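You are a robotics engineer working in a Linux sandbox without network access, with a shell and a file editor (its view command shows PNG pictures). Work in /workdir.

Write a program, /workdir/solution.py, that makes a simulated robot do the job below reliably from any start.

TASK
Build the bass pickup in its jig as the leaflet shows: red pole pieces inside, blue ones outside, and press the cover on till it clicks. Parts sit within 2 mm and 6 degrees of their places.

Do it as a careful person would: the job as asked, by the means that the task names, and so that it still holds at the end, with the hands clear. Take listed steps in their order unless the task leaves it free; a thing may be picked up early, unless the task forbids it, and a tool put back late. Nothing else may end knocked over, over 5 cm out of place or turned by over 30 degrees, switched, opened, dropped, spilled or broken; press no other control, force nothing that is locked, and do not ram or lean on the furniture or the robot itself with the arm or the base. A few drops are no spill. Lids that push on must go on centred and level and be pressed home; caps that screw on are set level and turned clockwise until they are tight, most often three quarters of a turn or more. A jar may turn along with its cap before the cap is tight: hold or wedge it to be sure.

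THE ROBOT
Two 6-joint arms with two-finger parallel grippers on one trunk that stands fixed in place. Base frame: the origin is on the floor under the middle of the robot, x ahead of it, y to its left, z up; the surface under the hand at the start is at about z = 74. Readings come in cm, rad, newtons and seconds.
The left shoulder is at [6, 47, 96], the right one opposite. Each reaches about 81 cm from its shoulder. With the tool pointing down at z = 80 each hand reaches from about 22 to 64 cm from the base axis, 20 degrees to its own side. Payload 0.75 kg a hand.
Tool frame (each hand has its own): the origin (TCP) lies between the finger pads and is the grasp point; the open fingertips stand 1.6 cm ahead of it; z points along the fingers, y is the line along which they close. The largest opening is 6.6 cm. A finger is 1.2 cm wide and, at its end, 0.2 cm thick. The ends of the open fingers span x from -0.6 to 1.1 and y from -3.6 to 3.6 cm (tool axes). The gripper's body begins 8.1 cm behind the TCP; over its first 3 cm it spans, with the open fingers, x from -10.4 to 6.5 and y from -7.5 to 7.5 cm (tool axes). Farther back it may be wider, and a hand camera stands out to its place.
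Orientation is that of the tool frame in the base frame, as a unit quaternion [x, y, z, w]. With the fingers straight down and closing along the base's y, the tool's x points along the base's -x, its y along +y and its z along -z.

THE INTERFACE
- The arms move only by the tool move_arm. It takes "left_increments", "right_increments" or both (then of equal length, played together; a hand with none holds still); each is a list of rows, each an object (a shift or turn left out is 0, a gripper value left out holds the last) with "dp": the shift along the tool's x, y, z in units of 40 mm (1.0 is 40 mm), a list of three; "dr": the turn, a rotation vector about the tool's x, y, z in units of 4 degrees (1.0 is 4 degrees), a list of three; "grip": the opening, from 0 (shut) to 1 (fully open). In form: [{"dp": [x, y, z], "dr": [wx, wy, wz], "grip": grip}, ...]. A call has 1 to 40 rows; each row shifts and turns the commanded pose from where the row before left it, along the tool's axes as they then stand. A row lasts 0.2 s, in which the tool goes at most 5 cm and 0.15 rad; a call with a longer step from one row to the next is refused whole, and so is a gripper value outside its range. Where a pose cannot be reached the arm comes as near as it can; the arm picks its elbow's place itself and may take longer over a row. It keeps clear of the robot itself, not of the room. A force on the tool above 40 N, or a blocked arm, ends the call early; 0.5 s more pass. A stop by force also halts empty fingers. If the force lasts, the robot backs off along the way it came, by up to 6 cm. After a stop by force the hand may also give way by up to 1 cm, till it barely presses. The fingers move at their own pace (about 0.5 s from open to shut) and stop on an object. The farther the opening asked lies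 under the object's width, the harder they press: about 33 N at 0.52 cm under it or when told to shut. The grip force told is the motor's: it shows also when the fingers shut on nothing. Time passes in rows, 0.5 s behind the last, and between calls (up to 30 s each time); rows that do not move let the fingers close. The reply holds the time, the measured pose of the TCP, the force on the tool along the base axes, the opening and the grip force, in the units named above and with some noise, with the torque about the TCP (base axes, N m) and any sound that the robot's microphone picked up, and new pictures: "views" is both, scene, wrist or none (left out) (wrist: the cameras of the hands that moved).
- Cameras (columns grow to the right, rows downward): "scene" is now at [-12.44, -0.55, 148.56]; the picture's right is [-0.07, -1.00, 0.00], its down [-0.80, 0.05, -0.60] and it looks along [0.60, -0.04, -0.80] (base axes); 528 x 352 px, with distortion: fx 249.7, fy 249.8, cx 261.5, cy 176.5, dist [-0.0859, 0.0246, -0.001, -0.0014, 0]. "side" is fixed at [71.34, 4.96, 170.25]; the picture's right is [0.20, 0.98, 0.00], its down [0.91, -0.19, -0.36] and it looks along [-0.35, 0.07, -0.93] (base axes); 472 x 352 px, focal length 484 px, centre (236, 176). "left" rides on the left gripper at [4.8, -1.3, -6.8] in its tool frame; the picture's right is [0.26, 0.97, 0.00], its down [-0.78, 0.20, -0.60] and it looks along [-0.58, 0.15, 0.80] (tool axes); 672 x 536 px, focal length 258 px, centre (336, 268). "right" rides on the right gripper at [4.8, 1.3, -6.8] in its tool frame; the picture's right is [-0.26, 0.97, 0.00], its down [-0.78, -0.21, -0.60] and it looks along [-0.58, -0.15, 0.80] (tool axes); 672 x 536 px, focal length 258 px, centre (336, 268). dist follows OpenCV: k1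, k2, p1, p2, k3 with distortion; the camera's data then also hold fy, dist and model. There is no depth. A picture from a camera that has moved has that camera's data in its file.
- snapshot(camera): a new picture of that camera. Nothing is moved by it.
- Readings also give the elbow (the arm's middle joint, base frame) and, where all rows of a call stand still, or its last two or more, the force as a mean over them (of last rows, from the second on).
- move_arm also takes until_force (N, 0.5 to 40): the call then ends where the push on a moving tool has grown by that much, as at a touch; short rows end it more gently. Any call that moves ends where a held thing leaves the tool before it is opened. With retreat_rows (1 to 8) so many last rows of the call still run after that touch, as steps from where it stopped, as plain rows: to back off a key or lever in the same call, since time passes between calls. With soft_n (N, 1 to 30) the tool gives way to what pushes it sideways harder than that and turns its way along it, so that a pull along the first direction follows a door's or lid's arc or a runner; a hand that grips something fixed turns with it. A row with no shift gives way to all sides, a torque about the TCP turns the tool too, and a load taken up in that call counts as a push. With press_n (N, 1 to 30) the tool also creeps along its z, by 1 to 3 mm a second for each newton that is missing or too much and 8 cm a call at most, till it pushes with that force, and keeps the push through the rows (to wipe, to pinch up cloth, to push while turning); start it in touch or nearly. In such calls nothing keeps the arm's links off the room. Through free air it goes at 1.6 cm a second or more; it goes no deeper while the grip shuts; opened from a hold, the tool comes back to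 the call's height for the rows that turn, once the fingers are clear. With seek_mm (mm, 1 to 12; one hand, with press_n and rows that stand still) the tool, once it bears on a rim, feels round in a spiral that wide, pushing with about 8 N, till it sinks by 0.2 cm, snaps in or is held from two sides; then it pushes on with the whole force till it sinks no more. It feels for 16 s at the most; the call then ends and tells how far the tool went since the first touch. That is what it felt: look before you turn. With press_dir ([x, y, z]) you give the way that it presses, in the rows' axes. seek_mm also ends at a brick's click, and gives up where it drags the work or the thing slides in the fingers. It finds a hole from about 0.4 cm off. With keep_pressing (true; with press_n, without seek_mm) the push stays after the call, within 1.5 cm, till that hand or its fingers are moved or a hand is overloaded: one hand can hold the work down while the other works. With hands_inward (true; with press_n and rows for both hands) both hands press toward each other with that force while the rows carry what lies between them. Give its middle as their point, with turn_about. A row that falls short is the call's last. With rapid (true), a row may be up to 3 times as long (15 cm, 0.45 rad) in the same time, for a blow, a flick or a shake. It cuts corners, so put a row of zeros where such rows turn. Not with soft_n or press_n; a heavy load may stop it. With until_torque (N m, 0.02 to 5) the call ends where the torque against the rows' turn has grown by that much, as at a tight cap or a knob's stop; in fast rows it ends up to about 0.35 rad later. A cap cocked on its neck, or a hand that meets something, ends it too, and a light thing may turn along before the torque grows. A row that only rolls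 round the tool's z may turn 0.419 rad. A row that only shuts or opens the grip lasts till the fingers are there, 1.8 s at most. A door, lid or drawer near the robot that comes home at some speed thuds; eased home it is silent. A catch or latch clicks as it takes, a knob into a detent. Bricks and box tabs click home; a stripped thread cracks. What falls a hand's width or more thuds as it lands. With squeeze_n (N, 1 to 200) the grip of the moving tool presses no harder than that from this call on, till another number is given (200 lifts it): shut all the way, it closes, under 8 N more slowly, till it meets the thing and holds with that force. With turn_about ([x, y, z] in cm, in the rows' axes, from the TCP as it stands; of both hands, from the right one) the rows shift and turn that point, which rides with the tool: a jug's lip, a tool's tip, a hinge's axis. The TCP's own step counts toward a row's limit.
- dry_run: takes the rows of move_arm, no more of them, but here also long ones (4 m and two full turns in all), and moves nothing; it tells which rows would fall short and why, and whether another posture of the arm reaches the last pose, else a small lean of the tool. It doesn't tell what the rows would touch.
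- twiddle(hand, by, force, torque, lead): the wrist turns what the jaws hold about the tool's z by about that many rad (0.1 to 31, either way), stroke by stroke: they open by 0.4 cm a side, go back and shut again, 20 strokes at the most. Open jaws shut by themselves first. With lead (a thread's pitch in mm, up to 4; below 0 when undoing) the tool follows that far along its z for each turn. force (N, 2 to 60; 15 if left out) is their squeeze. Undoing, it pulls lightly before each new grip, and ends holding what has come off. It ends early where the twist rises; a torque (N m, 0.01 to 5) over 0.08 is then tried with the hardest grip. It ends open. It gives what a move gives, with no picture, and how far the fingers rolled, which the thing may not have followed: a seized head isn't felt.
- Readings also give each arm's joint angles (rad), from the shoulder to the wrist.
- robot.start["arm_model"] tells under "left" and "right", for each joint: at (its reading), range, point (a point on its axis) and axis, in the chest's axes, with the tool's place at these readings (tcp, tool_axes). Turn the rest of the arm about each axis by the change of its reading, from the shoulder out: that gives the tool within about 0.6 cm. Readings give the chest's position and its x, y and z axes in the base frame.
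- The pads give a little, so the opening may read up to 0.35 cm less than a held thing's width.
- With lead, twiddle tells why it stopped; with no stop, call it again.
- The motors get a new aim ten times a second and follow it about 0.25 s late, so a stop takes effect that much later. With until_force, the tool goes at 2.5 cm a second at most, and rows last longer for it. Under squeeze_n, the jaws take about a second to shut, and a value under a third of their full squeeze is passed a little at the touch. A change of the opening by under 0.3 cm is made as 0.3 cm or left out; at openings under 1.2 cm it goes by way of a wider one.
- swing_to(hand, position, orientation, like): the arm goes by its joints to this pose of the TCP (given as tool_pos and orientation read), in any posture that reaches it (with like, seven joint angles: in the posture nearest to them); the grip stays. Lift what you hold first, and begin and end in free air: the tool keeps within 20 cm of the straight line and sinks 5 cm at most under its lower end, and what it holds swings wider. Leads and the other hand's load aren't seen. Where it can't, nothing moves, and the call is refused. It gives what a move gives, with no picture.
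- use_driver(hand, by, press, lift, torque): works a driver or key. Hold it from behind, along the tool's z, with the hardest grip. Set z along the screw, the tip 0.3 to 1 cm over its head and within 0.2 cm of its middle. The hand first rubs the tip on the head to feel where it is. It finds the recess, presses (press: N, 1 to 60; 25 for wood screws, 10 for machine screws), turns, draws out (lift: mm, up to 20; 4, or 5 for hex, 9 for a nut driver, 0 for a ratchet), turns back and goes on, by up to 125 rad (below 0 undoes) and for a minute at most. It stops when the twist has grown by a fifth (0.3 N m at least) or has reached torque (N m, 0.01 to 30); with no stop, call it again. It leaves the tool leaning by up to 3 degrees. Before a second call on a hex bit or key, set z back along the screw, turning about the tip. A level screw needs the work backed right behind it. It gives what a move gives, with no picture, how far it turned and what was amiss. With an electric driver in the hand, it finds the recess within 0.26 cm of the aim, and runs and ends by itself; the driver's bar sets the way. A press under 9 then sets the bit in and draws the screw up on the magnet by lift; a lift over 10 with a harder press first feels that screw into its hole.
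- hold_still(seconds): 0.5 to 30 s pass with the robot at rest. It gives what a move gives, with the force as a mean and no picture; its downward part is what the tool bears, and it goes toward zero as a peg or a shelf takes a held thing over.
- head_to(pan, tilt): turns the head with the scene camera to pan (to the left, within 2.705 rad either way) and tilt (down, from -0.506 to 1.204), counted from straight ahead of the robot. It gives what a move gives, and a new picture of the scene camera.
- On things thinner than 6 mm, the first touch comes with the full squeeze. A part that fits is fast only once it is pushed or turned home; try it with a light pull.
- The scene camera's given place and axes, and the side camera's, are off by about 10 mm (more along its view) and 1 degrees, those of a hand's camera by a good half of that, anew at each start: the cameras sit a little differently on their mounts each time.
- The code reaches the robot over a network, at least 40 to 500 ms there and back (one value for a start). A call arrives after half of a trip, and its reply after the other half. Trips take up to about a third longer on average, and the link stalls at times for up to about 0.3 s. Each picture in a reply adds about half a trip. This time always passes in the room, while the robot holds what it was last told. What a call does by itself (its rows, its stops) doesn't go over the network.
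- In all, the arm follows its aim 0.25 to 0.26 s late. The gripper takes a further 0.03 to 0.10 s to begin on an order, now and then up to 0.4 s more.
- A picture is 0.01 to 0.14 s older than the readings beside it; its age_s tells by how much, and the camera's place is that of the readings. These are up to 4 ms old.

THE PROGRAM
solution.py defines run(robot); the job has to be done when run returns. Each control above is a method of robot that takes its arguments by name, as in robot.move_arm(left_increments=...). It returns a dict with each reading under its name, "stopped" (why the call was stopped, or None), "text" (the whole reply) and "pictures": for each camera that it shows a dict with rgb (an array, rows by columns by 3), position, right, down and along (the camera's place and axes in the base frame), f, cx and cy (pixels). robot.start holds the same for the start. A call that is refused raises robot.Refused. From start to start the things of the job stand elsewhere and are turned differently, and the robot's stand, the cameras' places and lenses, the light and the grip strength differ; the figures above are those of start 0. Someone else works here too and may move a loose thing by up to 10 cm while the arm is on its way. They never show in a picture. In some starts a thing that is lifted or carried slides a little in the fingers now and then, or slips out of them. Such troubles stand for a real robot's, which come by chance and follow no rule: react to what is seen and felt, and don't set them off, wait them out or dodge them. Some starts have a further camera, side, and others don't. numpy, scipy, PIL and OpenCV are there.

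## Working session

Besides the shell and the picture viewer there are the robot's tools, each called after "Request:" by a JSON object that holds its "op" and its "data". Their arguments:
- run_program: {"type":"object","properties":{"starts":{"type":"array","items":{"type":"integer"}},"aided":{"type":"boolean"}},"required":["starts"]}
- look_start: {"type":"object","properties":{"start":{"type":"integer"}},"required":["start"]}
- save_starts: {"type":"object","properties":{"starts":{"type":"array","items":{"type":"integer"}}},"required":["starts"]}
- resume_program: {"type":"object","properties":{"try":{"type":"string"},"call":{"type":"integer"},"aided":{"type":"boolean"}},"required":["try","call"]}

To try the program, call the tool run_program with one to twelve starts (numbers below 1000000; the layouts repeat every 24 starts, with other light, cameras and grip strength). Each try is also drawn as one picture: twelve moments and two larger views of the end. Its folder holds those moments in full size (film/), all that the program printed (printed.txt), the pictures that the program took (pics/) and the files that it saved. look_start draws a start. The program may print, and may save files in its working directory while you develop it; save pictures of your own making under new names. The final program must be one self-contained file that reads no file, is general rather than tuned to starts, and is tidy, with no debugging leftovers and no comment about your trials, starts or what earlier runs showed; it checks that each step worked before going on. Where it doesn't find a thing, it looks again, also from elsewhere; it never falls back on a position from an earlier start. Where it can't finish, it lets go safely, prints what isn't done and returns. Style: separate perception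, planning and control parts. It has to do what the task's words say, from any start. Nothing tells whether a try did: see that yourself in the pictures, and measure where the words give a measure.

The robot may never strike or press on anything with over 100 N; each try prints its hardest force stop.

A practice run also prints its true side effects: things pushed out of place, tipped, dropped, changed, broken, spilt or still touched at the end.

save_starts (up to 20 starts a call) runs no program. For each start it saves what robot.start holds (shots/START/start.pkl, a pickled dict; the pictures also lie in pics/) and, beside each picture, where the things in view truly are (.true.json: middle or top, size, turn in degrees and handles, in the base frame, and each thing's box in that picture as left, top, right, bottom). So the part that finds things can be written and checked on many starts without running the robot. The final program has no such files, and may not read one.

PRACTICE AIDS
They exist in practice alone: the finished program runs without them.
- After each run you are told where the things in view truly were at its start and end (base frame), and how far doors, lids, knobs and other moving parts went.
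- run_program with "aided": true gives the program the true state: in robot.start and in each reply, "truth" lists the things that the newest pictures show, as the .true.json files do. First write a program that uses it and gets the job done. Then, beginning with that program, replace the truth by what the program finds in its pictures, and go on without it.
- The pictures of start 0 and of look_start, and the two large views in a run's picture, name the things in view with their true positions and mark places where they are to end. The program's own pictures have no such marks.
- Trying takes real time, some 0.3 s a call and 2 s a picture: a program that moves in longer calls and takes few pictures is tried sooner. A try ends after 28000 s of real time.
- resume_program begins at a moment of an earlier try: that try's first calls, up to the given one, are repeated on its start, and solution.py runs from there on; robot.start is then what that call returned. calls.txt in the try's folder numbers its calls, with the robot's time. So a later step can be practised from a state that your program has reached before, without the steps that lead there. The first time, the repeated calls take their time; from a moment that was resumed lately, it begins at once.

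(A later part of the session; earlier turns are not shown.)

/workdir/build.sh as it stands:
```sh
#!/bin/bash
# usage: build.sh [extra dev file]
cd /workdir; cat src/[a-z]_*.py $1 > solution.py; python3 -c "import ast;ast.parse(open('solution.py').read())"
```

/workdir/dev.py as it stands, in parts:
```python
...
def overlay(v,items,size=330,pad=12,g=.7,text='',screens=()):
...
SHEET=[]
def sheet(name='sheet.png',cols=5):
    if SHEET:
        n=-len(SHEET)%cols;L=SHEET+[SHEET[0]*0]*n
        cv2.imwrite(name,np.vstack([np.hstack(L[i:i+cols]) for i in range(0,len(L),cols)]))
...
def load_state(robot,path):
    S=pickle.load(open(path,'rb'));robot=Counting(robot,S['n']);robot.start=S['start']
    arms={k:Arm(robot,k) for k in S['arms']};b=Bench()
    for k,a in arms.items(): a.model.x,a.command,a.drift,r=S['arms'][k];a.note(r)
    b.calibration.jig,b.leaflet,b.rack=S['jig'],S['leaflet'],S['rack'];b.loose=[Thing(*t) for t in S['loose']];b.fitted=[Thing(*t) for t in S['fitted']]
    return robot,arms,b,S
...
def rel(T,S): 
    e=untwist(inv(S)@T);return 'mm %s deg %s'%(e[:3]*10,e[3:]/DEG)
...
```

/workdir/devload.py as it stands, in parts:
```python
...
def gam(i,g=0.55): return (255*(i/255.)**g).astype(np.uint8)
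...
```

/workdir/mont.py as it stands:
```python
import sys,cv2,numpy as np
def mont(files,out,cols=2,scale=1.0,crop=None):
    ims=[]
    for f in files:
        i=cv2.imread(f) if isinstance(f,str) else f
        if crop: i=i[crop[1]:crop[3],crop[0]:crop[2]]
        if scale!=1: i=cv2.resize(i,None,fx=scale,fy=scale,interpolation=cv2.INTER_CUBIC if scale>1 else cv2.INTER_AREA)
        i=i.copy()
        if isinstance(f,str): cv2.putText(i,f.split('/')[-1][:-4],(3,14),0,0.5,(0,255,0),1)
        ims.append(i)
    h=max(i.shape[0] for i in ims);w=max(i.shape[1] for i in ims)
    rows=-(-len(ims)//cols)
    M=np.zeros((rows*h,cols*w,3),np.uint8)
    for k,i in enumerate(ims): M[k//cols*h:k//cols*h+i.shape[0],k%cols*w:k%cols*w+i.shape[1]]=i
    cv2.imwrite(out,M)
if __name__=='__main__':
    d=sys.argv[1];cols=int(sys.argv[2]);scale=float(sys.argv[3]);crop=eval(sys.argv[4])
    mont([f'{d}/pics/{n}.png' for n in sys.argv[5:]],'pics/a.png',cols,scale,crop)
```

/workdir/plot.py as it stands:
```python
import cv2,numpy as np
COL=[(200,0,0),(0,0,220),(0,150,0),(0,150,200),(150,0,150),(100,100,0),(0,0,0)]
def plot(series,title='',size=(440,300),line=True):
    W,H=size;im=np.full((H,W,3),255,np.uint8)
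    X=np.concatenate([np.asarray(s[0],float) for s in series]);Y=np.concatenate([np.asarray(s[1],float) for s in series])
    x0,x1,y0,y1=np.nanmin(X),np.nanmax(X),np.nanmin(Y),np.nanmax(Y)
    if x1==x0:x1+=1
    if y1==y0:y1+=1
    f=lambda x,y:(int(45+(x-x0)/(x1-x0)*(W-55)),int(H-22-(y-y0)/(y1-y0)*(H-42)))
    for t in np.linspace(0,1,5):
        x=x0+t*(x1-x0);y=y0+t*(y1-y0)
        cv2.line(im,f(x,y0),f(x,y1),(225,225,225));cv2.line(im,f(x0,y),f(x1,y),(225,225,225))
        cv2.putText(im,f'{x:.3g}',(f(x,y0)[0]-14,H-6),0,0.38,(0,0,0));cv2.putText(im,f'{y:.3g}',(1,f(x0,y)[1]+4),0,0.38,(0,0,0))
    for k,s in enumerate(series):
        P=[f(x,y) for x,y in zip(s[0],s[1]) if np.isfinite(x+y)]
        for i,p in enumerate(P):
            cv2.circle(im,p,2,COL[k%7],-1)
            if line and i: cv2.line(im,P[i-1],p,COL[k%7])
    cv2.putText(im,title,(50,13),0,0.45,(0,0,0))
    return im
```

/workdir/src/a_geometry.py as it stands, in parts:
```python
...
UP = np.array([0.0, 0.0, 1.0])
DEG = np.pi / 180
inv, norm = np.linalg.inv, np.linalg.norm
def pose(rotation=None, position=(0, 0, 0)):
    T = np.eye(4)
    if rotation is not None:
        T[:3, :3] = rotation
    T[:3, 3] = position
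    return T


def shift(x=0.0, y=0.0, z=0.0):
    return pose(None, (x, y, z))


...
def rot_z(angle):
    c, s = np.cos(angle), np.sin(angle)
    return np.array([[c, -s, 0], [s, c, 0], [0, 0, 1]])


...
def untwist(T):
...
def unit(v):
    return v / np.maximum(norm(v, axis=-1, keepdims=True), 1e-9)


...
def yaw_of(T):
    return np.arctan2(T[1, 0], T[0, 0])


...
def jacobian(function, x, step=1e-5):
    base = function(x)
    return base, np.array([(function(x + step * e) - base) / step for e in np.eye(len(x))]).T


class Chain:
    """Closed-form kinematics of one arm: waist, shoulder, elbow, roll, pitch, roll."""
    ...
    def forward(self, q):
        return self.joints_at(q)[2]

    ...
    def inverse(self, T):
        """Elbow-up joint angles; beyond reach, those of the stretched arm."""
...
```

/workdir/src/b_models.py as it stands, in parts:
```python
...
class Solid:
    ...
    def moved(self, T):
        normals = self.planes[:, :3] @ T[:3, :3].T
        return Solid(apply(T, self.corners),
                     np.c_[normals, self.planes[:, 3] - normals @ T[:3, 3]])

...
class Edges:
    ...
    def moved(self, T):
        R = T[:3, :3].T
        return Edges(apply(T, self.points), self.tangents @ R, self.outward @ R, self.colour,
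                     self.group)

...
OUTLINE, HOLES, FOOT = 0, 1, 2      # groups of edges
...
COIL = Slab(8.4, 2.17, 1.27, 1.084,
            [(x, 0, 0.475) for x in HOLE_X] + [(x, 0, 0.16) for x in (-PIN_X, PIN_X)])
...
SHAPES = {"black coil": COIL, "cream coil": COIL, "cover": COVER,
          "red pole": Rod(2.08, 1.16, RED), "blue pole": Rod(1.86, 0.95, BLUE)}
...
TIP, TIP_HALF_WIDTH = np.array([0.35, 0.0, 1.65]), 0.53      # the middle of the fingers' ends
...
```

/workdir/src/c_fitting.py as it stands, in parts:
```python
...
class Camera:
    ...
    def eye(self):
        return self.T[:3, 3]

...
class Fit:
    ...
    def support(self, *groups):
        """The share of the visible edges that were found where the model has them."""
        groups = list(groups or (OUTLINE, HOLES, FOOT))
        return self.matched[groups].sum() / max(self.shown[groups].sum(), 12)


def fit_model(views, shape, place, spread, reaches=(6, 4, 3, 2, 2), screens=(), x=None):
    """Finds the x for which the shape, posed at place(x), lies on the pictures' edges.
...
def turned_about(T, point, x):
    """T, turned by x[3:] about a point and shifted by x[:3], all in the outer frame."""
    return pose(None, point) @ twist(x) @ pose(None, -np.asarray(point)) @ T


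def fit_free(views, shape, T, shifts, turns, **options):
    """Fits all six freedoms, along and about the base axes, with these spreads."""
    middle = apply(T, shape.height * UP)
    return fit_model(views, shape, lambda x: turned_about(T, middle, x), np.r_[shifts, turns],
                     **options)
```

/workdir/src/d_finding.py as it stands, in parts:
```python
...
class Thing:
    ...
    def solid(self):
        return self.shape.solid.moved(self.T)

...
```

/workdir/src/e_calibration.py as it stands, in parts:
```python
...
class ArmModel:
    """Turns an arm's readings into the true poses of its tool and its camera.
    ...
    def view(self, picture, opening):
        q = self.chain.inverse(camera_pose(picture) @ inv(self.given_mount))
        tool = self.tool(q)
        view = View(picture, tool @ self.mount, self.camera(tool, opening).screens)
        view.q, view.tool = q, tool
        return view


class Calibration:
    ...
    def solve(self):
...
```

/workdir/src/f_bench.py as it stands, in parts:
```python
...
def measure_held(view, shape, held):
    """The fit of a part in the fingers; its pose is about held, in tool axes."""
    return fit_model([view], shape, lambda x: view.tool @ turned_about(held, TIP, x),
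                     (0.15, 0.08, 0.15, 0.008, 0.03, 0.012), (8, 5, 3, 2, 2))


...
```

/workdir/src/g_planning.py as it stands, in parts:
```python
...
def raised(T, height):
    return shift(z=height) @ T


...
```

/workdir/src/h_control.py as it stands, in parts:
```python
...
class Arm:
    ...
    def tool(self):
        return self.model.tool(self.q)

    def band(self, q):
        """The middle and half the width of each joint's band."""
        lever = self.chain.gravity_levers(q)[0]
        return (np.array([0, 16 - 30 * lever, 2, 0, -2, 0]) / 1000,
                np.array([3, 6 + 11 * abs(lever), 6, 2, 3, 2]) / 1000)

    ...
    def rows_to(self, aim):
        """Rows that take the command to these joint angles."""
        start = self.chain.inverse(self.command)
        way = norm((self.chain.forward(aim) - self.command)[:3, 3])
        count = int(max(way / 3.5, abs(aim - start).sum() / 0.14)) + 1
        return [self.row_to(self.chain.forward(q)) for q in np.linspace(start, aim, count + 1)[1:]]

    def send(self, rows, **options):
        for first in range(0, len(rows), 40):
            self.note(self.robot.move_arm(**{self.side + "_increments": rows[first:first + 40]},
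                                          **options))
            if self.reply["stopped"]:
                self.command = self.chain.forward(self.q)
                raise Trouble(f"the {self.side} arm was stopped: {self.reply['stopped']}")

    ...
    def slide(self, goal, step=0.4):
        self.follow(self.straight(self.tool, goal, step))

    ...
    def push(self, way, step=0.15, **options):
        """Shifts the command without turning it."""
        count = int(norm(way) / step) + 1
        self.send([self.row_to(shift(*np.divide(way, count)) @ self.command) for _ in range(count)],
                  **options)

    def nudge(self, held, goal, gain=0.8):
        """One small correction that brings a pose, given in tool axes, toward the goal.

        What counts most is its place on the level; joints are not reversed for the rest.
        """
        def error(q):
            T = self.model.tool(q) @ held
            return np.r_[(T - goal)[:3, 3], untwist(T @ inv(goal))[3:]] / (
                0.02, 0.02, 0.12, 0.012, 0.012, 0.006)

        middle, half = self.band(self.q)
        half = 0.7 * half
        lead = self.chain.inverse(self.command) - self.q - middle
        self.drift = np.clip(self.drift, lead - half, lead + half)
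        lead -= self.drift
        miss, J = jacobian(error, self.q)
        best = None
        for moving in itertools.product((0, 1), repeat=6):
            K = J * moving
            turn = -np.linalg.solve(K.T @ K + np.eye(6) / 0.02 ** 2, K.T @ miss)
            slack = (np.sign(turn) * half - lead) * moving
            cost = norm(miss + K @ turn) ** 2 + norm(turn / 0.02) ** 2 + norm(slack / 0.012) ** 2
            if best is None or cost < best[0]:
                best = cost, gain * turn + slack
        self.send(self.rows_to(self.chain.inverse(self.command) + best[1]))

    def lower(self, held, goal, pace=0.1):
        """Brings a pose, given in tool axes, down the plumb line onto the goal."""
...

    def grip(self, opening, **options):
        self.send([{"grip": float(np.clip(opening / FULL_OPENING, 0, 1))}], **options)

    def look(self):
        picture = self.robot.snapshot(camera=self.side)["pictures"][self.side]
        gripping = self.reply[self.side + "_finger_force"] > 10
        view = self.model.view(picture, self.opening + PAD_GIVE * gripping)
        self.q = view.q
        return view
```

```bash
cd /workdir && cat >> explib.py <<'E'
def axes_at(a,p):
    r=unit((p-a.chain.shoulder)*(1,1,0));return np.array([r,np.cross(UP,r),UP])
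def waist_step(a,t,A,dz,dr=0):
    """pure shift: tangential t with waist play taken up, down dz"""
    mid,half=a.band(a.q);half=.7*half;lead=a.chain.inverse(a.command)-a.q-mid
    a.drift=np.clip(a.drift,lead-half,lead+half);lead-=a.drift
    reach=norm((a.tool[:3,3]-a.chain.shoulder)[:2])
    if abs(t)>.012: t+=(np.sign(t)*half[0]-lead[0])*reach*.85
    else: t=0
    a.push(A.T@(dr,t,-dz),.4)
E
cat > exp3.py <<'E'
def run(robot):
  robot,arms,b,S=load_state(robot,'/workdir/runs/018_start1/state_hover.pkl');a=arms['left'];held,seat=S['held'],S['seat'];sh=SHAPES['red pole']
  coil=b.fitted[0];local=shift(.95,0,0)@pose(rot_z(yaw_of(inv(coil.T)@seat)));held0=held
  try:
    for k,off in enumerate(((0,0),(-.1,0),(-.1,0),(-.15,.04),(-.15,-.04),(0,0),(-.1,.07),(-.1,-.07),(-.05,0),(-.1,0))):
        a.slide(raised(seat,3.0)@inv(held))
        v=a.look();f=measure_held(v,sh,held0);held=inv(v.tool)@f.T;scr=[sh.solid.moved(f.T)]
        p=fit_free([v],COIL,coil.T,(.1,.1,.1),(.005,.005,.01),screens=scr);SHEET.append(overlay(v,[(sh,f.T),(COIL,p.T)],pad=45,text=str(k)))
        print(k,off,'held',rel(held,held0),'coil',rel(p.T,coil.T));seat=p.T@local;A=axes_at(a,seat[:3,3])
        goal=shift(*(A.T@(*off,0)))@seat
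        a.lower(held,raised(goal,2.1),.2);o=[];under=0
        for i in range(22):
            e=A@(a.tool@held-seat)[:3,3];o.append('%.1f,%.1f,%.1f'%tuple(e*10))
            if e[2]<.85 or under>5: break
            under+=e[2]<1.33
            waist_step(a,.7*(off[1]-e[1]) if e[2]>1.33 else 0,A,.12)
        print('   ',' | '.join(o))
        a.push(2.2*UP,.3)
  finally: sheet()
E
cat devlib.py explib.py exp3.py > dev.py; ./build.sh dev.py
```

```text
(no output)
```

Request:
{"op": "resume_program", "data": {"try": "018_start1", "call": 77}}

```text
start 1: the program ran to its end; ended at 523 s after 301 calls; force stops 0; side effects: pk pole3 is still touched; picture: runs/020_start1/film.png
truly, at the start (base frame, cm): cream coil middle [57.0, -5.4, 74.6], turned -166.0 degrees; black coil middle [42.7, 5.3, 74.6], turned -32.0 degrees; tall red pole piece middle [46.0, 26.8, 75.0], turned 119.0 degrees; tall red pole piece middle [59.0, 13.8, 75.0], turned 132.0 degrees; tall red pole piece middle [62.4, 14.9, 75.0], turned 92.0 degrees; tall red pole piece middle [42.4, 15.2, 75.0], turned 145.0 degrees; short blue pole piece middle [29.3, 10.3, 74.9], turned -142.0 degrees; short blue pole piece middle [42.6, 42.7, 74.9], turned -43.0 degrees; short blue pole piece middle [36.0, 16.2, 74.9], turned -151.0 degrees; short blue pole piece middle [59.6, 27.6, 74.9], turned -18.0 degrees; pickup cover middle [52.4, -18.7, 74.9], turned -110.0 degrees; pickup baseplate middle [52.0, 10.0, 76.0], turned -90.0 degrees
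truly, at the end (base frame, cm): cream coil middle [57.0, -5.4, 74.6], turned -166.0 degrees; black coil middle [53.1, 10.1, 76.3], turned -90.0 degrees; tall red pole piece middle [59.0, 13.8, 75.0], turned 132.0 degrees; tall red pole piece middle [62.4, 14.9, 75.0], turned 92.0 degrees; tall red pole piece middle [53.0, 9.3, 78.0], turned 71.0 degrees; short blue pole piece middle [59.6, 27.6, 74.9], turned -18.0 degrees; pickup cover middle [52.4, -18.7, 74.9], turned -110.0 degrees; pickup baseplate middle [51.9, 10.0, 76.0], turned -90.0 degrees; pickup leaflet middle [78.3, 3.8, 87.3], turned -97.0 degrees; red scrap tray middle [46.0, -51.8, 75.4], turned -90.0 degrees; thumb nut middle [45.7, -67.2, 88.2], turned -90.0 degrees; silver-topped valve middle [45.7, -72.6, 81.1], turned -90.0 degrees; valve cage middle [45.7, -75.0, 82.6], turned -90.0 degrees; silver-topped valve middle [45.7, -77.4, 81.1], turned -90.0 degrees; amplifier chassis middle [48.0, -75.0, 81.3], turned -90.0 degrees
] deg [-0.06 -0.05 -0.94]
    -1.7,-0.1,21.2 | -1.2,-0.1,21.3 | -1.0,-0.0,21.1 | -0.7,0.3,21.2 | -1.2,0.1,20.7 | -0.8,-0.6,20.7 | -0.5,-0.8,20.8 | 0.2,-0.9,21.0 | 0.1,-0.9,21.0 | 0.4,-0.9,21.0 | 1.0,-1.0,21.1 | 1.0,-1.0,21.0 | 2.1,-0.5,21.1 | 2.4,-0.4,21.0 | 2.5,-0.4,20.6 | 2.3,-0.3,20.0 | 2.3,-0.2,18.5 | 2.8,-0.1,17.6 | 3.7,-0.0,16.9 | 3.5,-0.1,15.9 | 2.8,-0.2,14.2 | 2.3,-0.1,12.4
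5 (0, 0) held mm [ 0.01 -0.08 -0.14] deg [-0.00 -0.15 -0.00] coil mm [-1.33  0.35  1.50] deg [-0.06 -0.08 -0.85]
    -0.8,0.9,20.2 | -0.8,1.0,19.9 | -0.6,1.2,19.6 | -0.5,-0.0,19.6 | -0.3,-0.1,19.6 | -0.1,-0.1,19.7 | 0.6,0.2,19.6 | 0.4,0.2,19.3 | 1.2,0.2,19.5 | 1.0,0.1,18.7 | 0.5,0.1,18.2 | 0.8,-0.0,18.2 | 0.9,-0.0,18.2 | 1.4,0.1,18.1 | 1.8,0.0,18.0 | 1.7,-0.0,17.8 | 1.8,-0.1,16.2 | 2.3,-0.1,16.2 | 2.6,-0.1,15.8 | 2.7,-0.5,14.4 | 1.9,-0.7,12.0 | 2.3,-0.7,11.5
6 (-0.1, 0.07) held mm [-0.07 -0.11  0.04] deg [-0.04  0.09 -0.01] coil mm [-1.26  0.09  1.44] deg [-0.06 -0.06 -0.69]
    -1.0,0.6,21.8 | -0.9,0.6,21.9 | -0.4,0.7,22.0 | -1.2,0.5,20.7 | -1.1,0.6,20.8 | -0.8,0.6,20.9 | -0.0,1.1,20.9 | -0.0,1.1,20.9 | 0.5,1.2,20.7 | 0.5,1.2,20.6 | 0.5,1.0,19.7 | 0.7,0.5,19.7 | 1.1,0.4,19.6 | 1.3,0.3,19.5 | 1.8,0.3,19.6 | 1.2,0.1,18.4 | 2.0,0.1,18.6 | 1.7,-0.1,16.9 | 2.2,1.9,15.7 | 2.0,2.0,14.5 | 2.4,1.7,13.4 | 2.1,1.9,11.9
7 (-0.1, -0.07) held mm [-0.04  0.05 -0.28] deg [0.11 0.12 0.04] coil mm [-1.40  0.02  0.99] deg [-0.06 -0.04 -0.97]
    -1.6,-0.5,20.9 | -1.7,-0.6,20.2 | -1.4,-1.0,20.4 | -1.3,-1.0,19.7 | -1.3,-1.0,19.6 | -1.2,-1.2,19.7 | -0.5,-1.0,20.2 | -0.3,-0.7,20.2 | 0.5,-0.7,20.4 | 0.6,-0.6,20.4 | 0.6,-0.6,20.3 | 0.7,-0.7,20.3 | 1.0,-0.6,20.3 | 0.9,-0.6,18.4 | 1.1,-0.5,17.7 | 1.8,-0.5,17.8 | 2.1,-0.7,16.7 | 2.1,-0.3,15.6 | 2.5,-0.3,15.3 | 1.5,-0.5,12.5 | 2.0,-0.5,12.4 | 2.2,-0.5,12.0
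8 (-0.05, 0) held mm [-0.07  0.01 -0.14] deg [0.01 0.32 0.00] coil mm [-1.10  0.08  1.18] deg [-0.06 -0.05 -0.76]
    -0.0,-1.1,20.8 | 0.1,-1.3,20.9 | -0.1,0.5,19.8 | -0.6,1.4,18.0 | -0.3,1.1,18.0 | -0.0,-1.1,16.7 | -0.3,-1.0,15.2 | -0.5,-0.9,14.0 | -0.6,-0.4,13.0 | -0.8,-0.6,11.3 | -0.6,-0.6,11.1 | -0.3,-1.0,10.3 | 0.2,-1.1,10.2 | -0.2,-1.0,7.5
9 (-0.1, 0) held mm [-1.00 -0.08  0.10] deg [ 0.01  2.54 -0.00] coil mm [-1.14  0.57  1.13] deg [-0.06 -0.05 -0.54]
    -0.9,-1.3,21.8 | -0.6,-1.0,20.4 | 0.2,-0.1,20.9 | -0.5,0.1,18.2 | 0.3,0.2,18.1 | 0.0,-0.0,16.8 | 0.0,0.2,14.8 | 1.1,0.3,15.2 | 1.0,0.3,14.3 | 1.1,0.2,12.5 | 1.2,0.1,12.3 | 2.4,0.3,12.2 | 2.6,0.3,12.2 | 2.7,0.3,12.1 | 3.1,0.3,12.1 | 3.1,0.4,12.0
```

```bash
cd /workdir && head -9 runs/020_start1/printed.txt | cut -c1-400; cat > an.py <<'E'
from devload import *
from plot import plot
st=pickle.load(open('shots/0/start.pkl','rb'));ch=Chain(st,'left')
L=pickle.load(open('runs/009_start0/log.pkl','rb'))
C=np.array([ch.inverse(c) for t,c,r in L]);J=np.array([np.delete(r['left_joint angles'],2)*(-1,1,1,-1,1,-1) for t,c,r in L])
O=(J-C)[1:];D=np.diff(J,axis=0);DC=np.diff(C,axis=0);P=(J-C)[:-1]
for name,X in(('sign',np.sign(D)),('+step',np.c_[np.sign(D),DC,unit(DC)]),('+prev',np.c_[np.sign(D),DC,unit(DC),P,C[1:]-C.mean(0)])):
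    X=np.c_[np.ones(len(O)),X];R=O-X@np.linalg.lstsq(X,O,rcond=None)[0];print(name,R.std(0)*1e3)
E=np.array([untwist(inv(c)@ch.forward(j)) for (t,c,r),j in zip(L,J)])[1:]
ims=[plot([(DC[:,j]*1e3,O[:,j]*1e3)],'read-cmd vs step, joint %d'%(j+1),(520,260),False) for j in(0,3,5)]
ims+=[plot([(E[:,a]*1e3,E[:,b]*1e3)],'rot err %d %d'%(a,b),(520,260),False) for a,b in((3,5),(4,5),(3,4))];mont(ims,'pics/a.png',3)
E
python3 an.py
```

```text
0 (0, 0) held mm [-0.26  0.03 -0.09] deg [0.06 0.82 0.02] coil mm [-1.16  0.89  1.39] deg [-0.07 -0.07 -0.80]
    -0.1,-1.3,20.9 | -0.2,-1.1,20.8 | -0.2,-1.1,20.8 | -0.0,-1.0,20.8 | 0.3,-0.8,21.1 | 1.0,0.8,21.0 | 1.3,0.8,19.8 | 1.2,0.8,19.1 | 1.7,-0.2,17.5 | 1.7,-0.2,17.1 | 1.7,-0.3,15.8 | 1.4,-0.1,14.2 | 1.8,-0.3,13.2 | 1.6,-0.3,12.0 | 2.2,-0.2,11.8 | 2.2,-0.2,11.7 | 2.7,-0.1,11.7 | 3.4,-0.2,11.7 | 3.5,-0.4,11.6
1 (-0.1, 0) held mm [ 0.07 -0.06 -0.15] deg [ 0.01 -0.38  0.00] coil mm [-1.30  0.83  1.80] deg [-0.08 -0.10 -1.04]
    -2.8,0.2,21.6 | -2.1,0.3,21.9 | -2.2,0.2,22.0 | -1.4,0.2,22.1 | -1.3,0.2,21.8 | -1.3,0.2,21.8 | -0.6,0.2,22.0 | -0.6,0.3,22.0 | -0.2,0.2,21.9 | -0.1,-0.0,21.1 | -0.1,-0.0,20.9 | 0.0,-0.0,20.8 | 0.4,0.1,20.8 | 0.8,-0.1,20.9 | 0.8,-0.2,20.7 | 1.4,-0.1,20.4 | 1.4,-0.0,20.2 | 2.2,-0.0,18.6 | 2.3,-0.3,18.2 | 2.5,0.0,17.1 | 2.0,-0.2,15.7 | 2.1,0.2,14.8
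2 (-0.1, 0) held mm [-0.09  0.02 -0.02] deg [0.06 0.14 0.02] coil mm [-1.52  0.68  1.40] deg [-0.07 -0.08 -0.94]
    -1.1,-0.7,20.8 | -1.1,-0.8,20.4 | -1.7,-0.3,18.6 | -1.5,0.3,18.0 | -1.7,0.3,16.3 | -0.8,0.4,15.7 | -0.5,0.6,15.6 | 0.4,0.6,15.6 | 0.5,0.5,13.4 | -0.0,0.4,12.0 | 0.4,0.3,12.0 | 1.3,0.6,11.9 | 1.5,0.4,11.8 | 1.8,0.4,11.9 | 2.4,0.4,11.7 | 2.6,0.3,11.6
3 (-0.15, 0.04) held mm [-0.00 -0.11 -0.02] deg [-0.15 -0.20 -0.05] coil mm [-1.37  0.27  1.51] deg [-0.07 -0.07 -1.01]
    -3.0,-0.4,20.4 | -3.1,-0.7,20.6 | -2.7,-0.5,20.8 | -2.7,0.6,21.0 | -1.8,0.7,21.4 | -1.4,0.7,21.6 | -0.9,0.7,21.8 | -0.8,0.7,21.8 | -0.0,0.6,22.0 | 0.5,0.7,22.1 | 1.1,0.7,21.8 | 1.0,0.6,21.7 | 1.3,0.5,21.5 | 1.9,0.4,21.5 | 1.6,0.0,20.5 | 1.9,-0.3,19.8 | 2.4,-0.4,19.6 | 2.2,-0.5,18.6 | 2.2,-0.4,16.4 | 1.5,0.4,14.9 | 1.2,0.8,13.6 | 2.0,0.9,13.2
4 (-0.15, -0.04) held mm [-0.06 -0.02 -0.01] deg [0.01 0.03 0.00] coil mm [-1.35  0.28  1.13] deg [-0.06 -0.05 -0.94]
sign [ 1.87  5.24  3.53  3.87  3.82  4.62]
+step [ 1.80  4.89  3.36  3.65  3.68  4.36]
+prev [ 1.71  1.25  3.21  3.55  3.57  4.17]
```

```bash
cd /workdir && python3 - <<'E'
s=open('src/h_control.py').read()
i=s.index("    def nudge(");j=s.index("    def grip(")
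s=s[:i]+'''    def nudge(self, held, goal, down):
        """One small step that keeps a pose, given in tool axes, plumb over the goal.

        The shoulder, which has the widest band, only ever lowers the hand. Of the other
        joints, those are turned that gain most for the slack that they must take up.
        """
        scale = np.array([0.025, 0.025, 0.15, 0.012, 0.012, 0.006])

        def error(q):
            T = self.model.tool(q) @ held
            return np.r_[(T - goal)[:3, 3], untwist(T @ inv(goal))[3:]] / scale

        aim = self.chain.inverse(self.command)
        middle, half = self.band(self.q)
        half, lead = 0.7 * half, aim - self.q - middle
        self.drift = np.clip(self.drift, lead - half, lead + half)
        miss, J = jacobian(error, self.q)
        sink = -down / (J[2, 1] * scale[2])
        miss = (0.8 * miss + J[:, 1] * sink) * (1, 1, 0, 1, 1, 1)
        options = []
        for moving in itertools.product((0, 1), [0], *[(0, 1)] * 4):
            K = J * moving
            turn = -np.linalg.solve(K.T @ K + np.eye(6) / 0.02 ** 2, K.T @ miss)
            slack = np.sign(turn) * half - lead + self.drift
            cost = norm(miss + K @ turn) ** 2 + norm(turn / 0.02) ** 2 + 0.5 * sum(moving)
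            options.append((cost + norm(slack * moving / 0.012) ** 2, turn + slack))
        step = min(options, key=lambda option: option[0])[1]
        step[1] = sink + (half - lead + self.drift)[1] * (down > 0)
        self.send(self.rows_to(aim + step))

    def lower(self, held, goal, pace=0.1):
        """Brings a pose, given in tool axes, down the plumb line onto the goal."""
        for _ in range(30):
            height = (self.tool @ held - goal)[2, 3]
            if height < pace / 2:
                break
            self.nudge(held, goal, np.clip(0.25 * height, pace, 0.4))
        return (self.tool @ held - goal)[:3, 3]

'''+s[j:]
open('src/h_control.py','w').write(s)
E
cat > exp3.py <<'E'
def run(robot):
  robot,arms,b,S=load_state(robot,'/workdir/runs/018_start1/state_hover.pkl');a=arms['left'];held,seat=S['held'],S['seat'];sh=SHAPES['red pole']
  coil=b.fitted[0];local=shift(.95,0,0)@pose(rot_z(yaw_of(inv(coil.T)@seat)));held0=held
  try:
    for k,(tilt,off) in enumerate(((0,(0,0)),(0,(0,0)),(0,(0,0)),(0,(0,0)),(5,(-.15,0)),(5,(-.15,.1)),(5,(-.15,-.1)),(5,(-.2,0)))):
        a.slide(raised(seat,4.5)@inv(held));a.slide(raised(seat,3.0)@shift(-1.2,0,0)@inv(held))
        v=a.look();f=measure_held(v,sh,held0);held=inv(v.tool)@f.T;scr=[sh.solid.moved(f.T)]
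        p=fit_free([v],COIL,coil.T,(.1,.1,.02),(.003,.003,.01),screens=scr);SHEET.append(overlay(v,[(sh,f.T),(COIL,p.T)],pad=65,text=str(k)))
        print(k,tilt,off,'held',rel(held,held0),'coil',rel(p.T,coil.T));seat=p.T@local;A=axes_at(a,seat[:3,3])
        goal=turned_about(seat,seat[:3,3],np.r_[A.T@(*off,0),A[1]*tilt*DEG]);o=[]
        a.slide(raised(goal,2.4)@inv(held));under=0;last=9
        for i in range(30):
            e=A@(a.tool@held-seat)[:3,3];o.append('%.1f,%.1f,%.1f'%tuple(e*10))
            if e[2]<.95 or under>9: break
            if e[2]>1.45 and not under: a.nudge(held,goal,np.clip(.25*(e[2]-1.3),.1,.3));continue
            under+=1
            if tilt: a.push(-.12*UP)
            else: a.nudge(held,goal,.08 if under<5 else 0)
        print('   ',' | '.join(o))
        a.push(2.2*UP,.3)
  finally: sheet(cols=4)
E
cat devlib.py explib.py exp3.py > dev.py; ./build.sh dev.py
```

```text
(no output)
```

Request:
{"op": "resume_program", "data": {"try": "018_start1", "call": 77}}

```text
start 1: the program ran to its end; ended at 398 s after 128 calls; force stops 0; side effects: pk pole3 is still touched; picture: runs/021_start1/film.png
truly, at the start (base frame, cm): cream coil middle [57.0, -5.4, 74.6], turned -166.0 degrees; black coil middle [42.7, 5.3, 74.6], turned -32.0 degrees; tall red pole piece middle [46.0, 26.8, 75.0], turned 119.0 degrees; tall red pole piece middle [59.0, 13.8, 75.0], turned 132.0 degrees; tall red pole piece middle [62.4, 14.9, 75.0], turned 92.0 degrees; tall red pole piece middle [42.4, 15.2, 75.0], turned 145.0 degrees; short blue pole piece middle [29.3, 10.3, 74.9], turned -142.0 degrees; short blue pole piece middle [42.6, 42.7, 74.9], turned -43.0 degrees; short blue pole piece middle [36.0, 16.2, 74.9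], turned -151.0 degrees; short blue pole piece middle [59.6, 27.6, 74.9], turned -18.0 degrees; pickup cover middle [52.4, -18.7, 74.9], turned -110.0 degrees; pickup baseplate middle [52.0, 10.0, 76.0], turned -90.0 degrees
truly, at the end (base frame, cm): cream coil middle [57.0, -5.4, 74.6], turned -166.0 degrees; black coil middle [53.0, 10.1, 76.4], turned -90.0 degrees; tall red pole piece middle [59.0, 13.8, 75.0], turned 132.0 degrees; tall red pole piece middle [62.4, 14.9, 75.0], turned 92.0 degrees; tall red pole piece middle [52.9, 9.3, 77.7], turned 74.0 degrees; short blue pole piece middle [59.6, 27.6, 74.9], turned -18.0 degrees; pickup cover middle [52.4, -18.7, 74.9], turned -110.0 degrees; pickup baseplate middle [51.9, 10.1, 76.0], turned -90.0 degrees; pickup leaflet middle [78.3, 3.8, 87.3], turned -97.0 degrees; red scrap tray middle [46.0, -51.8, 75.4], turned -90.0 degrees; thumb nut middle [45.7, -67.2, 88.2], turned -90.0 degrees; silver-topped valve middle [45.7, -72.6, 81.1], turned -90.0 degrees; valve cage middle [45.7, -75.0, 82.6], turned -90.0 degrees; silver-topped valve middle [45.7, -77.4, 81.1], turned -90.0 degrees; amplifier chassis middle [48.0, -75.0, 81.3], turned -90.0 degrees
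0 0 (0, 0) held mm [-0.29  0.06  0.06] deg [0.16 0.97 0.05] coil mm [-1.03  0.23 -0.00] deg [-0.01  0.00 -0.01]
    3.0,0.0,20.6 | 0.8,0.9,19.3 | 0.7,0.9,19.1 | 0.5,0.8,18.9 | 0.4,0.8,18.9 | -1.6,0.1,17.5 | -2.1,-0.1,15.9 | 0.1,-0.2,16.2 | -0.3,-0.2,14.5 | -1.4,-1.5,11.2 | 0.6,-1.4,10.4 | 0.3,-1.1,8.7
1 0 (0, 0) held mm [-0.98  0.00 -0.03] deg [-0.00 -0.08  0.00] coil mm [-0.98 -0.67 -0.01] deg [-0.00  0.00 -0.14]
    1.2,0.6,20.3 | -0.5,-1.0,17.6 | -0.5,1.4,17.5 | 0.3,1.6,17.3 | -0.3,1.0,17.2 | -0.4,0.5,17.0 | -0.6,0.6,15.3 | -1.5,-0.7,12.9 | -0.3,-0.2,9.5
2 0 (0, 0) held mm [-1.03  0.02 -0.11] deg [0.02 0.22 0.01] coil mm [-1.25 -0.47 -0.01] deg [ 0.00  0.01 -0.09]
    1.7,-0.4,21.0 | -0.6,-0.3,17.9 | -0.7,-0.3,17.7 | -0.7,-0.3,17.6 | -0.8,-0.3,17.1 | 1.1,0.5,15.9 | 0.6,0.6,15.2 | -1.6,1.0,13.2 | -1.9,0.5,12.7 | -1.6,-1.3,10.1 | -1.3,-1.2,9.8 | -0.7,-0.4,7.7
3 0 (0, 0) held mm [-1.54  0.00  0.09] deg [0.02 0.69 0.00] coil mm [-1.17 -0.51  0.00] deg [-0.00 -0.00 -0.11]
    1.1,-2.0,21.0 | -0.0,-0.9,19.5 | -0.2,-0.5,19.3 | -0.1,-0.5,19.2 | -0.3,-0.5,18.4 | 0.3,1.3,18.0 | -0.4,1.3,15.2 | -1.1,1.2,13.0 | -0.7,1.0,12.8 | 3.1,1.3,13.5 | 1.5,0.6,13.1 | 1.5,0.4,13.0 | -0.3,-0.5,12.1 | -2.2,-0.7,9.4
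4 5 (-0.15, 0) held mm [-1.86  0.11 -0.08] deg [0.06 0.66 0.02] coil mm [-0.74 -0.76 -0.00] deg [-0.00  0.00 -0.14]
    -1.0,-1.7,21.5 | -1.8,-0.3,17.2 | -1.5,1.1,15.3 | -1.7,1.3,13.3 | -1.4,1.3,13.2 | -1.0,1.2,13.2 | -0.3,1.1,13.0 | -0.0,0.9,12.9 | 0.5,0.7,12.9 | 1.1,0.5,12.8 | 1.8,0.4,12.8 | 2.2,-0.2,12.4 | 3.0,-0.2,12.8 | 3.7,-0.4,12.8
5 5 (-0.15, 0.1) held mm [-0.47  1.27 -0.29] deg [ 0.27 -0.32  0.09] coil mm [ 0.13  0.36 -0.01] deg [ 0.00 -0.00  0.02]
    -0.5,1.3,19.9 | -1.2,1.1,14.1 | -2.0,0.8,13.0 | -2.0,0.8,12.9 | -2.0,0.7,12.9 | -1.8,0.7,12.8 | -1.4,0.6,12.7 | -0.9,0.0,12.8 | -0.4,-0.0,12.8 | -0.2,-0.0,12.9 | 0.4,-0.2,12.9 | 1.3,-0.3,12.9
6 5 (-0.15, -0.1) held mm [-2.00 -0.04  0.07] deg [0.08 1.82 0.02] coil mm [ 0.09  0.49 -0.02] deg [-0.00  0.01  0.07]
    0.3,-1.4,20.7 | -1.8,-0.1,16.1 | -2.0,-0.8,13.5 | -1.6,-1.0,12.5 | -1.3,-0.9,12.5 | -0.8,-0.8,12.4 | -0.3,-0.9,12.4 | -0.1,-0.8,12.4 | 0.3,-1.0,12.4 | 1.1,-1.5,12.8 | 1.8,-1.9,12.5 | 2.3,-2.1,12.4 | 3.7,-2.6,12.5
7 5 (-0.2, 0) held mm [-0.97  0.07  0.03] deg [0.08 0.86 0.02] coil mm [-0.67 -0.61  0.01] deg [-0.01 -0.00 -0.13]
    1.7,-2.2,25.2 | -3.4,-0.7,22.0 | -2.4,-0.6,19.1 | -0.7,-0.2,17.7 | -1.0,0.1,14.7 | -1.0,0.2,14.2 | -1.1,0.2,13.5 | -1.2,-0.0,12.2 | -1.6,-0.4,9.5 | -2.2,-0.2,7.1
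```

```bash
cd /workdir && head -6 runs/021_start1/printed.txt | cut -c1-500
```

```text
0 0 (0, 0) held mm [-0.29  0.06  0.06] deg [0.16 0.97 0.05] coil mm [-1.03  0.23 -0.00] deg [-0.01  0.00 -0.01]
    3.0,0.0,20.6 | 0.8,0.9,19.3 | 0.7,0.9,19.1 | 0.5,0.8,18.9 | 0.4,0.8,18.9 | -1.6,0.1,17.5 | -2.1,-0.1,15.9 | 0.1,-0.2,16.2 | -0.3,-0.2,14.5 | -1.4,-1.5,11.2 | 0.6,-1.4,10.4 | 0.3,-1.1,8.7
1 0 (0, 0) held mm [-0.98  0.00 -0.03] deg [-0.00 -0.08  0.00] coil mm [-0.98 -0.67 -0.01] deg [-0.00  0.00 -0.14]
    1.2,0.6,20.3 | -0.5,-1.0,17.6 | -0.5,1.4,17.5 | 0.3,1.6,17.3 | -0.3,1.0,17.2 | -0.4,0.5,17.0 | -0.6,0.6,15.3 | -1.5,-0.7,12.9 | -0.3,-0.2,9.5
2 0 (0, 0) held mm [-1.03  0.02 -0.11] deg [0.02 0.22 0.01] coil mm [-1.25 -0.47 -0.01] deg [ 0.00  0.01 -0.09]
    1.7,-0.4,21.0 | -0.6,-0.3,17.9 | -0.7,-0.3,17.7 | -0.7,-0.3,17.6 | -0.8,-0.3,17.1 | 1.1,0.5,15.9 | 0.6,0.6,15.2 | -1.6,1.0,13.2 | -1.9,0.5,12.7 | -1.6,-1.3,10.1 | -1.3,-1.2,9.8 | -0.7,-0.4,7.7
```

View /workdir/runs/021_start1/sheet.png

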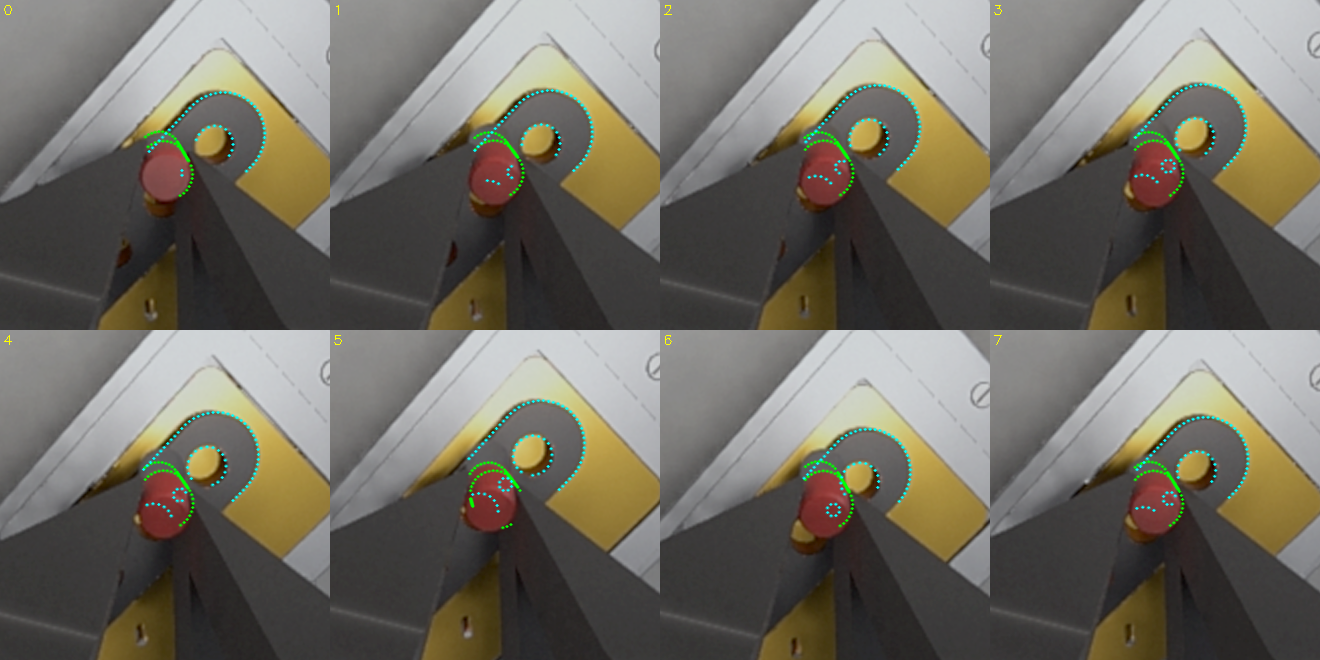

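```bash
cd /workdir && ls runs/021_start1/pics runs/020_start1/pics | tr '\n' ' '; cat > an.py <<'E'
from devload import *
fs=sorted(glob.glob('runs/020_start1/pics/*left.png'))[-4:]+sorted(glob.glob('runs/021_start1/pics/*left.png'))[-8:][::2]
ims=[gam(cv2.resize(cv2.imread(f)[175:285,285:395],None,fx=4,fy=4,interpolation=cv2.INTER_CUBIC),.6) for f in fs]
mont(ims,'pics/a.png',4)
E
python3 an.py
```

```text
runs/020_start1/pics: 107_left.json 107_left.png 109_left.json 109_left.png 135_left.json 135_left.png 167_left.json 167_left.png 199_left.json 199_left.png 232_left.json 232_left.png 267_left.json 267_left.png 300_left.json 300_left.png 334_left.json 334_left.png 367_left.json 367_left.png 396_left.json 396_left.png  runs/021_start1/pics: 107_left.json 107_left.png 110_left.json 110_left.png 127_left.json 127_left.png 141_left.json 141_left.png 158_left.json 158_left.png 177_left.json 177_left.png 197_left.json 197_left.png 213_left.json 213_left.png 231_left.json 231_left.png 
```

View /workdir/pics/a.png

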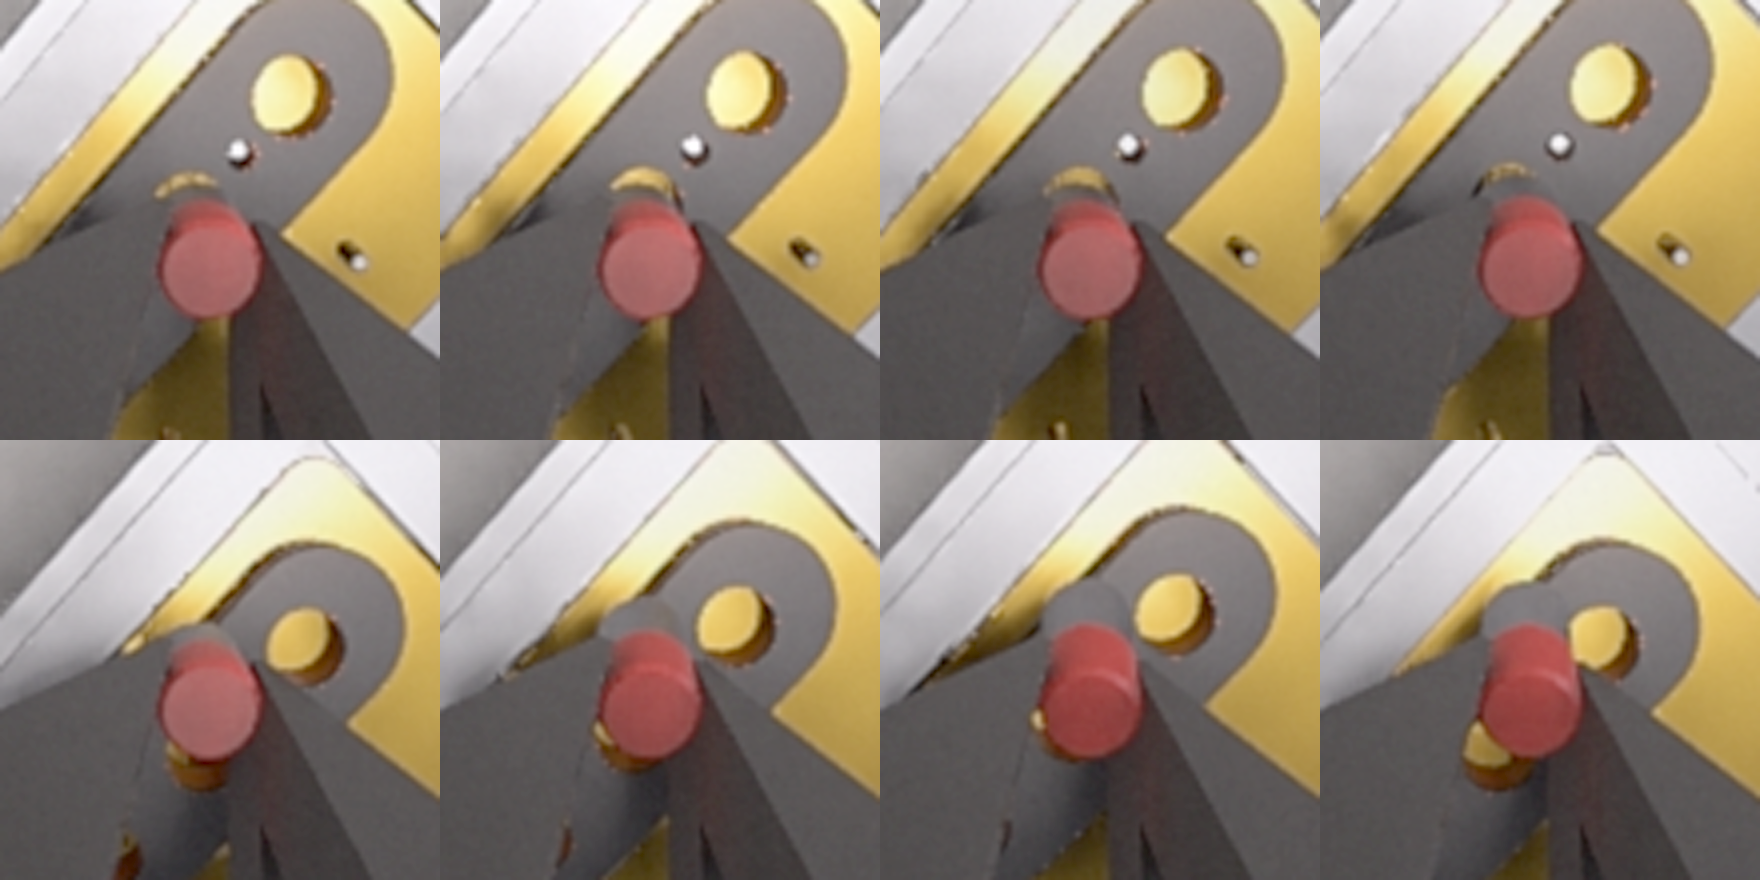

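```bash
cd /workdir && cat >> devload.py <<'E'
import json,copy
def load_pic(f):
    d=json.load(open(f[:-4]+'.json'));d=dict(d);d['rgb']=cv2.imread(f)[...,::-1].copy();return d
def model_from(state,side):
    S=pickle.load(open(state,'rb'));m=ArmModel(S['start'],side);m.x=S['arms'][side][0];return m,S
def rel(T,S):
    e=untwist(inv(S)@T);return 'mm %s deg %s'%(e[:3]*10,e[3:]/DEG)
E
cat runs/021_start1/pics/110_left.json | cut -c1-600; cat > an.py <<'E'
from devload import *
m,S=model_from('runs/018_start1/state_hover.pkl','left');held=S['held'];sh=SHAPES['red pole']
fs=sorted(glob.glob('runs/018_start1/pics/*left.png'),key=lambda f:int(f.split('/')[-1][:3]))[3:]+sorted(glob.glob('runs/020_start1/pics/*left.png'))[1::3]+sorted(glob.glob('runs/021_start1/pics/*left.png'))[1::2]
ims=[]
for f in fs:
    v=m.view(load_pic(f),2.0)
    ft=fit_model([v],sh,lambda x:v.tool@turned_about(held,TIP-(0,0,.4),x),(.15,.08,.1,.008,.15,.012),(8,6,4,3,2,2));h=inv(v.tool)@ft.T
    sd=np.sqrt(np.diag(inv(ft.information+np.diag(np.array((.15,.08,.1,.008,.15,.012))**-2))))
    print(f[5:8],f[-12:-9],'x',ft.x[:3]*10,ft.x[3:]/DEG,'sd',sd[[0,2]]*10,sd[4]/DEG,'foot',(h-held)[:3,3]*10,'%.2f %.2f'%(ft.support(OUTLINE),ft.support(FOOT)))
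    ims.append(overlay(v,[(sh,ft.T)],size=300,text=f[5:8]+' '+f[-12:-9]))
mont(ims,'pics/a.png',5)
E
python3 an.py
```

```text
{"position": [56.12, 7.99, 89.51], "right": [-0.7213, -0.6852, 0.1012], "down": [-0.6435, 0.7169, 0.2682], "along": [-0.2562, 0.1284, -0.958], "f": 258.5, "cx": 336.0, "cy": 268.0, "age_s": 0.131}
018 100 x [-0.34 -0.01  0.37] [-0.25  1.51 -0.19] sd [ 0.33  0.58] 0.41426792083747 foot [ 0.02  0.06  0.45] 0.90 0.77
018 105 x [ 0.02  0.01 -0.06] [-0.25 -0.00 -0.20] sd [ 0.32  0.61] 0.3975538996230696 foot [ 0.02  0.08 -0.07] 0.75 0.73
018 138 x [ 0.23 -0.14 -0.69] [ 0.02  1.35  0.02] sd [ 0.34  0.60] 0.4312320768201084 foot [ 0.55 -0.14 -0.62] 0.88 0.71
018 159 x [ 0.24 -0.12 -0.61] [ 0.01  1.08  0.00] sd [ 0.34  0.61] 0.42025774928643983 foot [ 0.49 -0.12 -0.55] 0.87 0.72
018 180 x [ 0.28 -0.11 -0.87] [ 0.00 -0.38  0.00] sd [ 0.35  0.65] 0.5913833863771584 foot [ 0.19 -0.11 -0.89] 0.81 0.52
018 203 x [ 1.05 -0.17 -0.24] [ 0.06  9.08  0.03] sd [ 0.30  0.54] 0.4703482330948204 foot [ 3.24 -0.19  0.11] 0.86 0.61
018 225 x [ 1.20 -0.20 -0.51] [-0.03  8.90 -0.02] sd [ 0.30  0.54] 0.4603690801408918 foot [ 3.34 -0.19 -0.17] 0.87 0.71
020 109 x [ 0.07 -0.07 -0.45] [-0.26  2.23 -0.19] sd [ 0.35  0.62] 0.5345507569418702 foot [ 0.60 -0.00 -0.33] 0.84 0.75
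020 199 x [ 0.24 -0.02 -0.60] [-0.07  0.68 -0.06] sd [ 0.34  0.62] 0.42149944821403973 foot [ 0.40 -0.00 -0.56] 0.78 0.77
020 300 x [ 0.26 -0.09 -0.68] [ 0.01  0.88  0.01] sd [ 0.33  0.60] 0.42516618257870475 foot [ 0.47 -0.10 -0.63] 0.83 0.76
020 396 x [ 0.84 -0.24 -1.02] [ 0.04  3.37  0.02] sd [ 0.30  0.56] 0.47481124811229614 foot [ 1.65 -0.25 -0.85] 0.89 0.61
021 110 x [ 0.16 -0.06 -0.53] [-0.26  1.95 -0.19] sd [ 0.34  0.60] 0.4683051352370696 foot [ 0.62  0.01 -0.43] 0.86 0.77
021 141 x [ 0.92 -0.13 -0.03] [-0.07  9.63 -0.04] sd [ 0.30  0.55] 0.532436480537865 foot [ 3.24 -0.11  0.32] 0.88 0.60
021 177 x [ 1.61 -0.13  0.08] [  0.10  16.28   0.04] sd [ 0.30  0.56] 0.55242700139476 foot [ 5.56 -0.16  0.45] 0.84 0.57
021 213 x [ 1.59 -0.15  0.06] [  0.10  15.31   0.04] sd [ 0.29  0.54] 0.5664812837131765 foot [ 5.30 -0.17  0.44] 0.85 0.69
```

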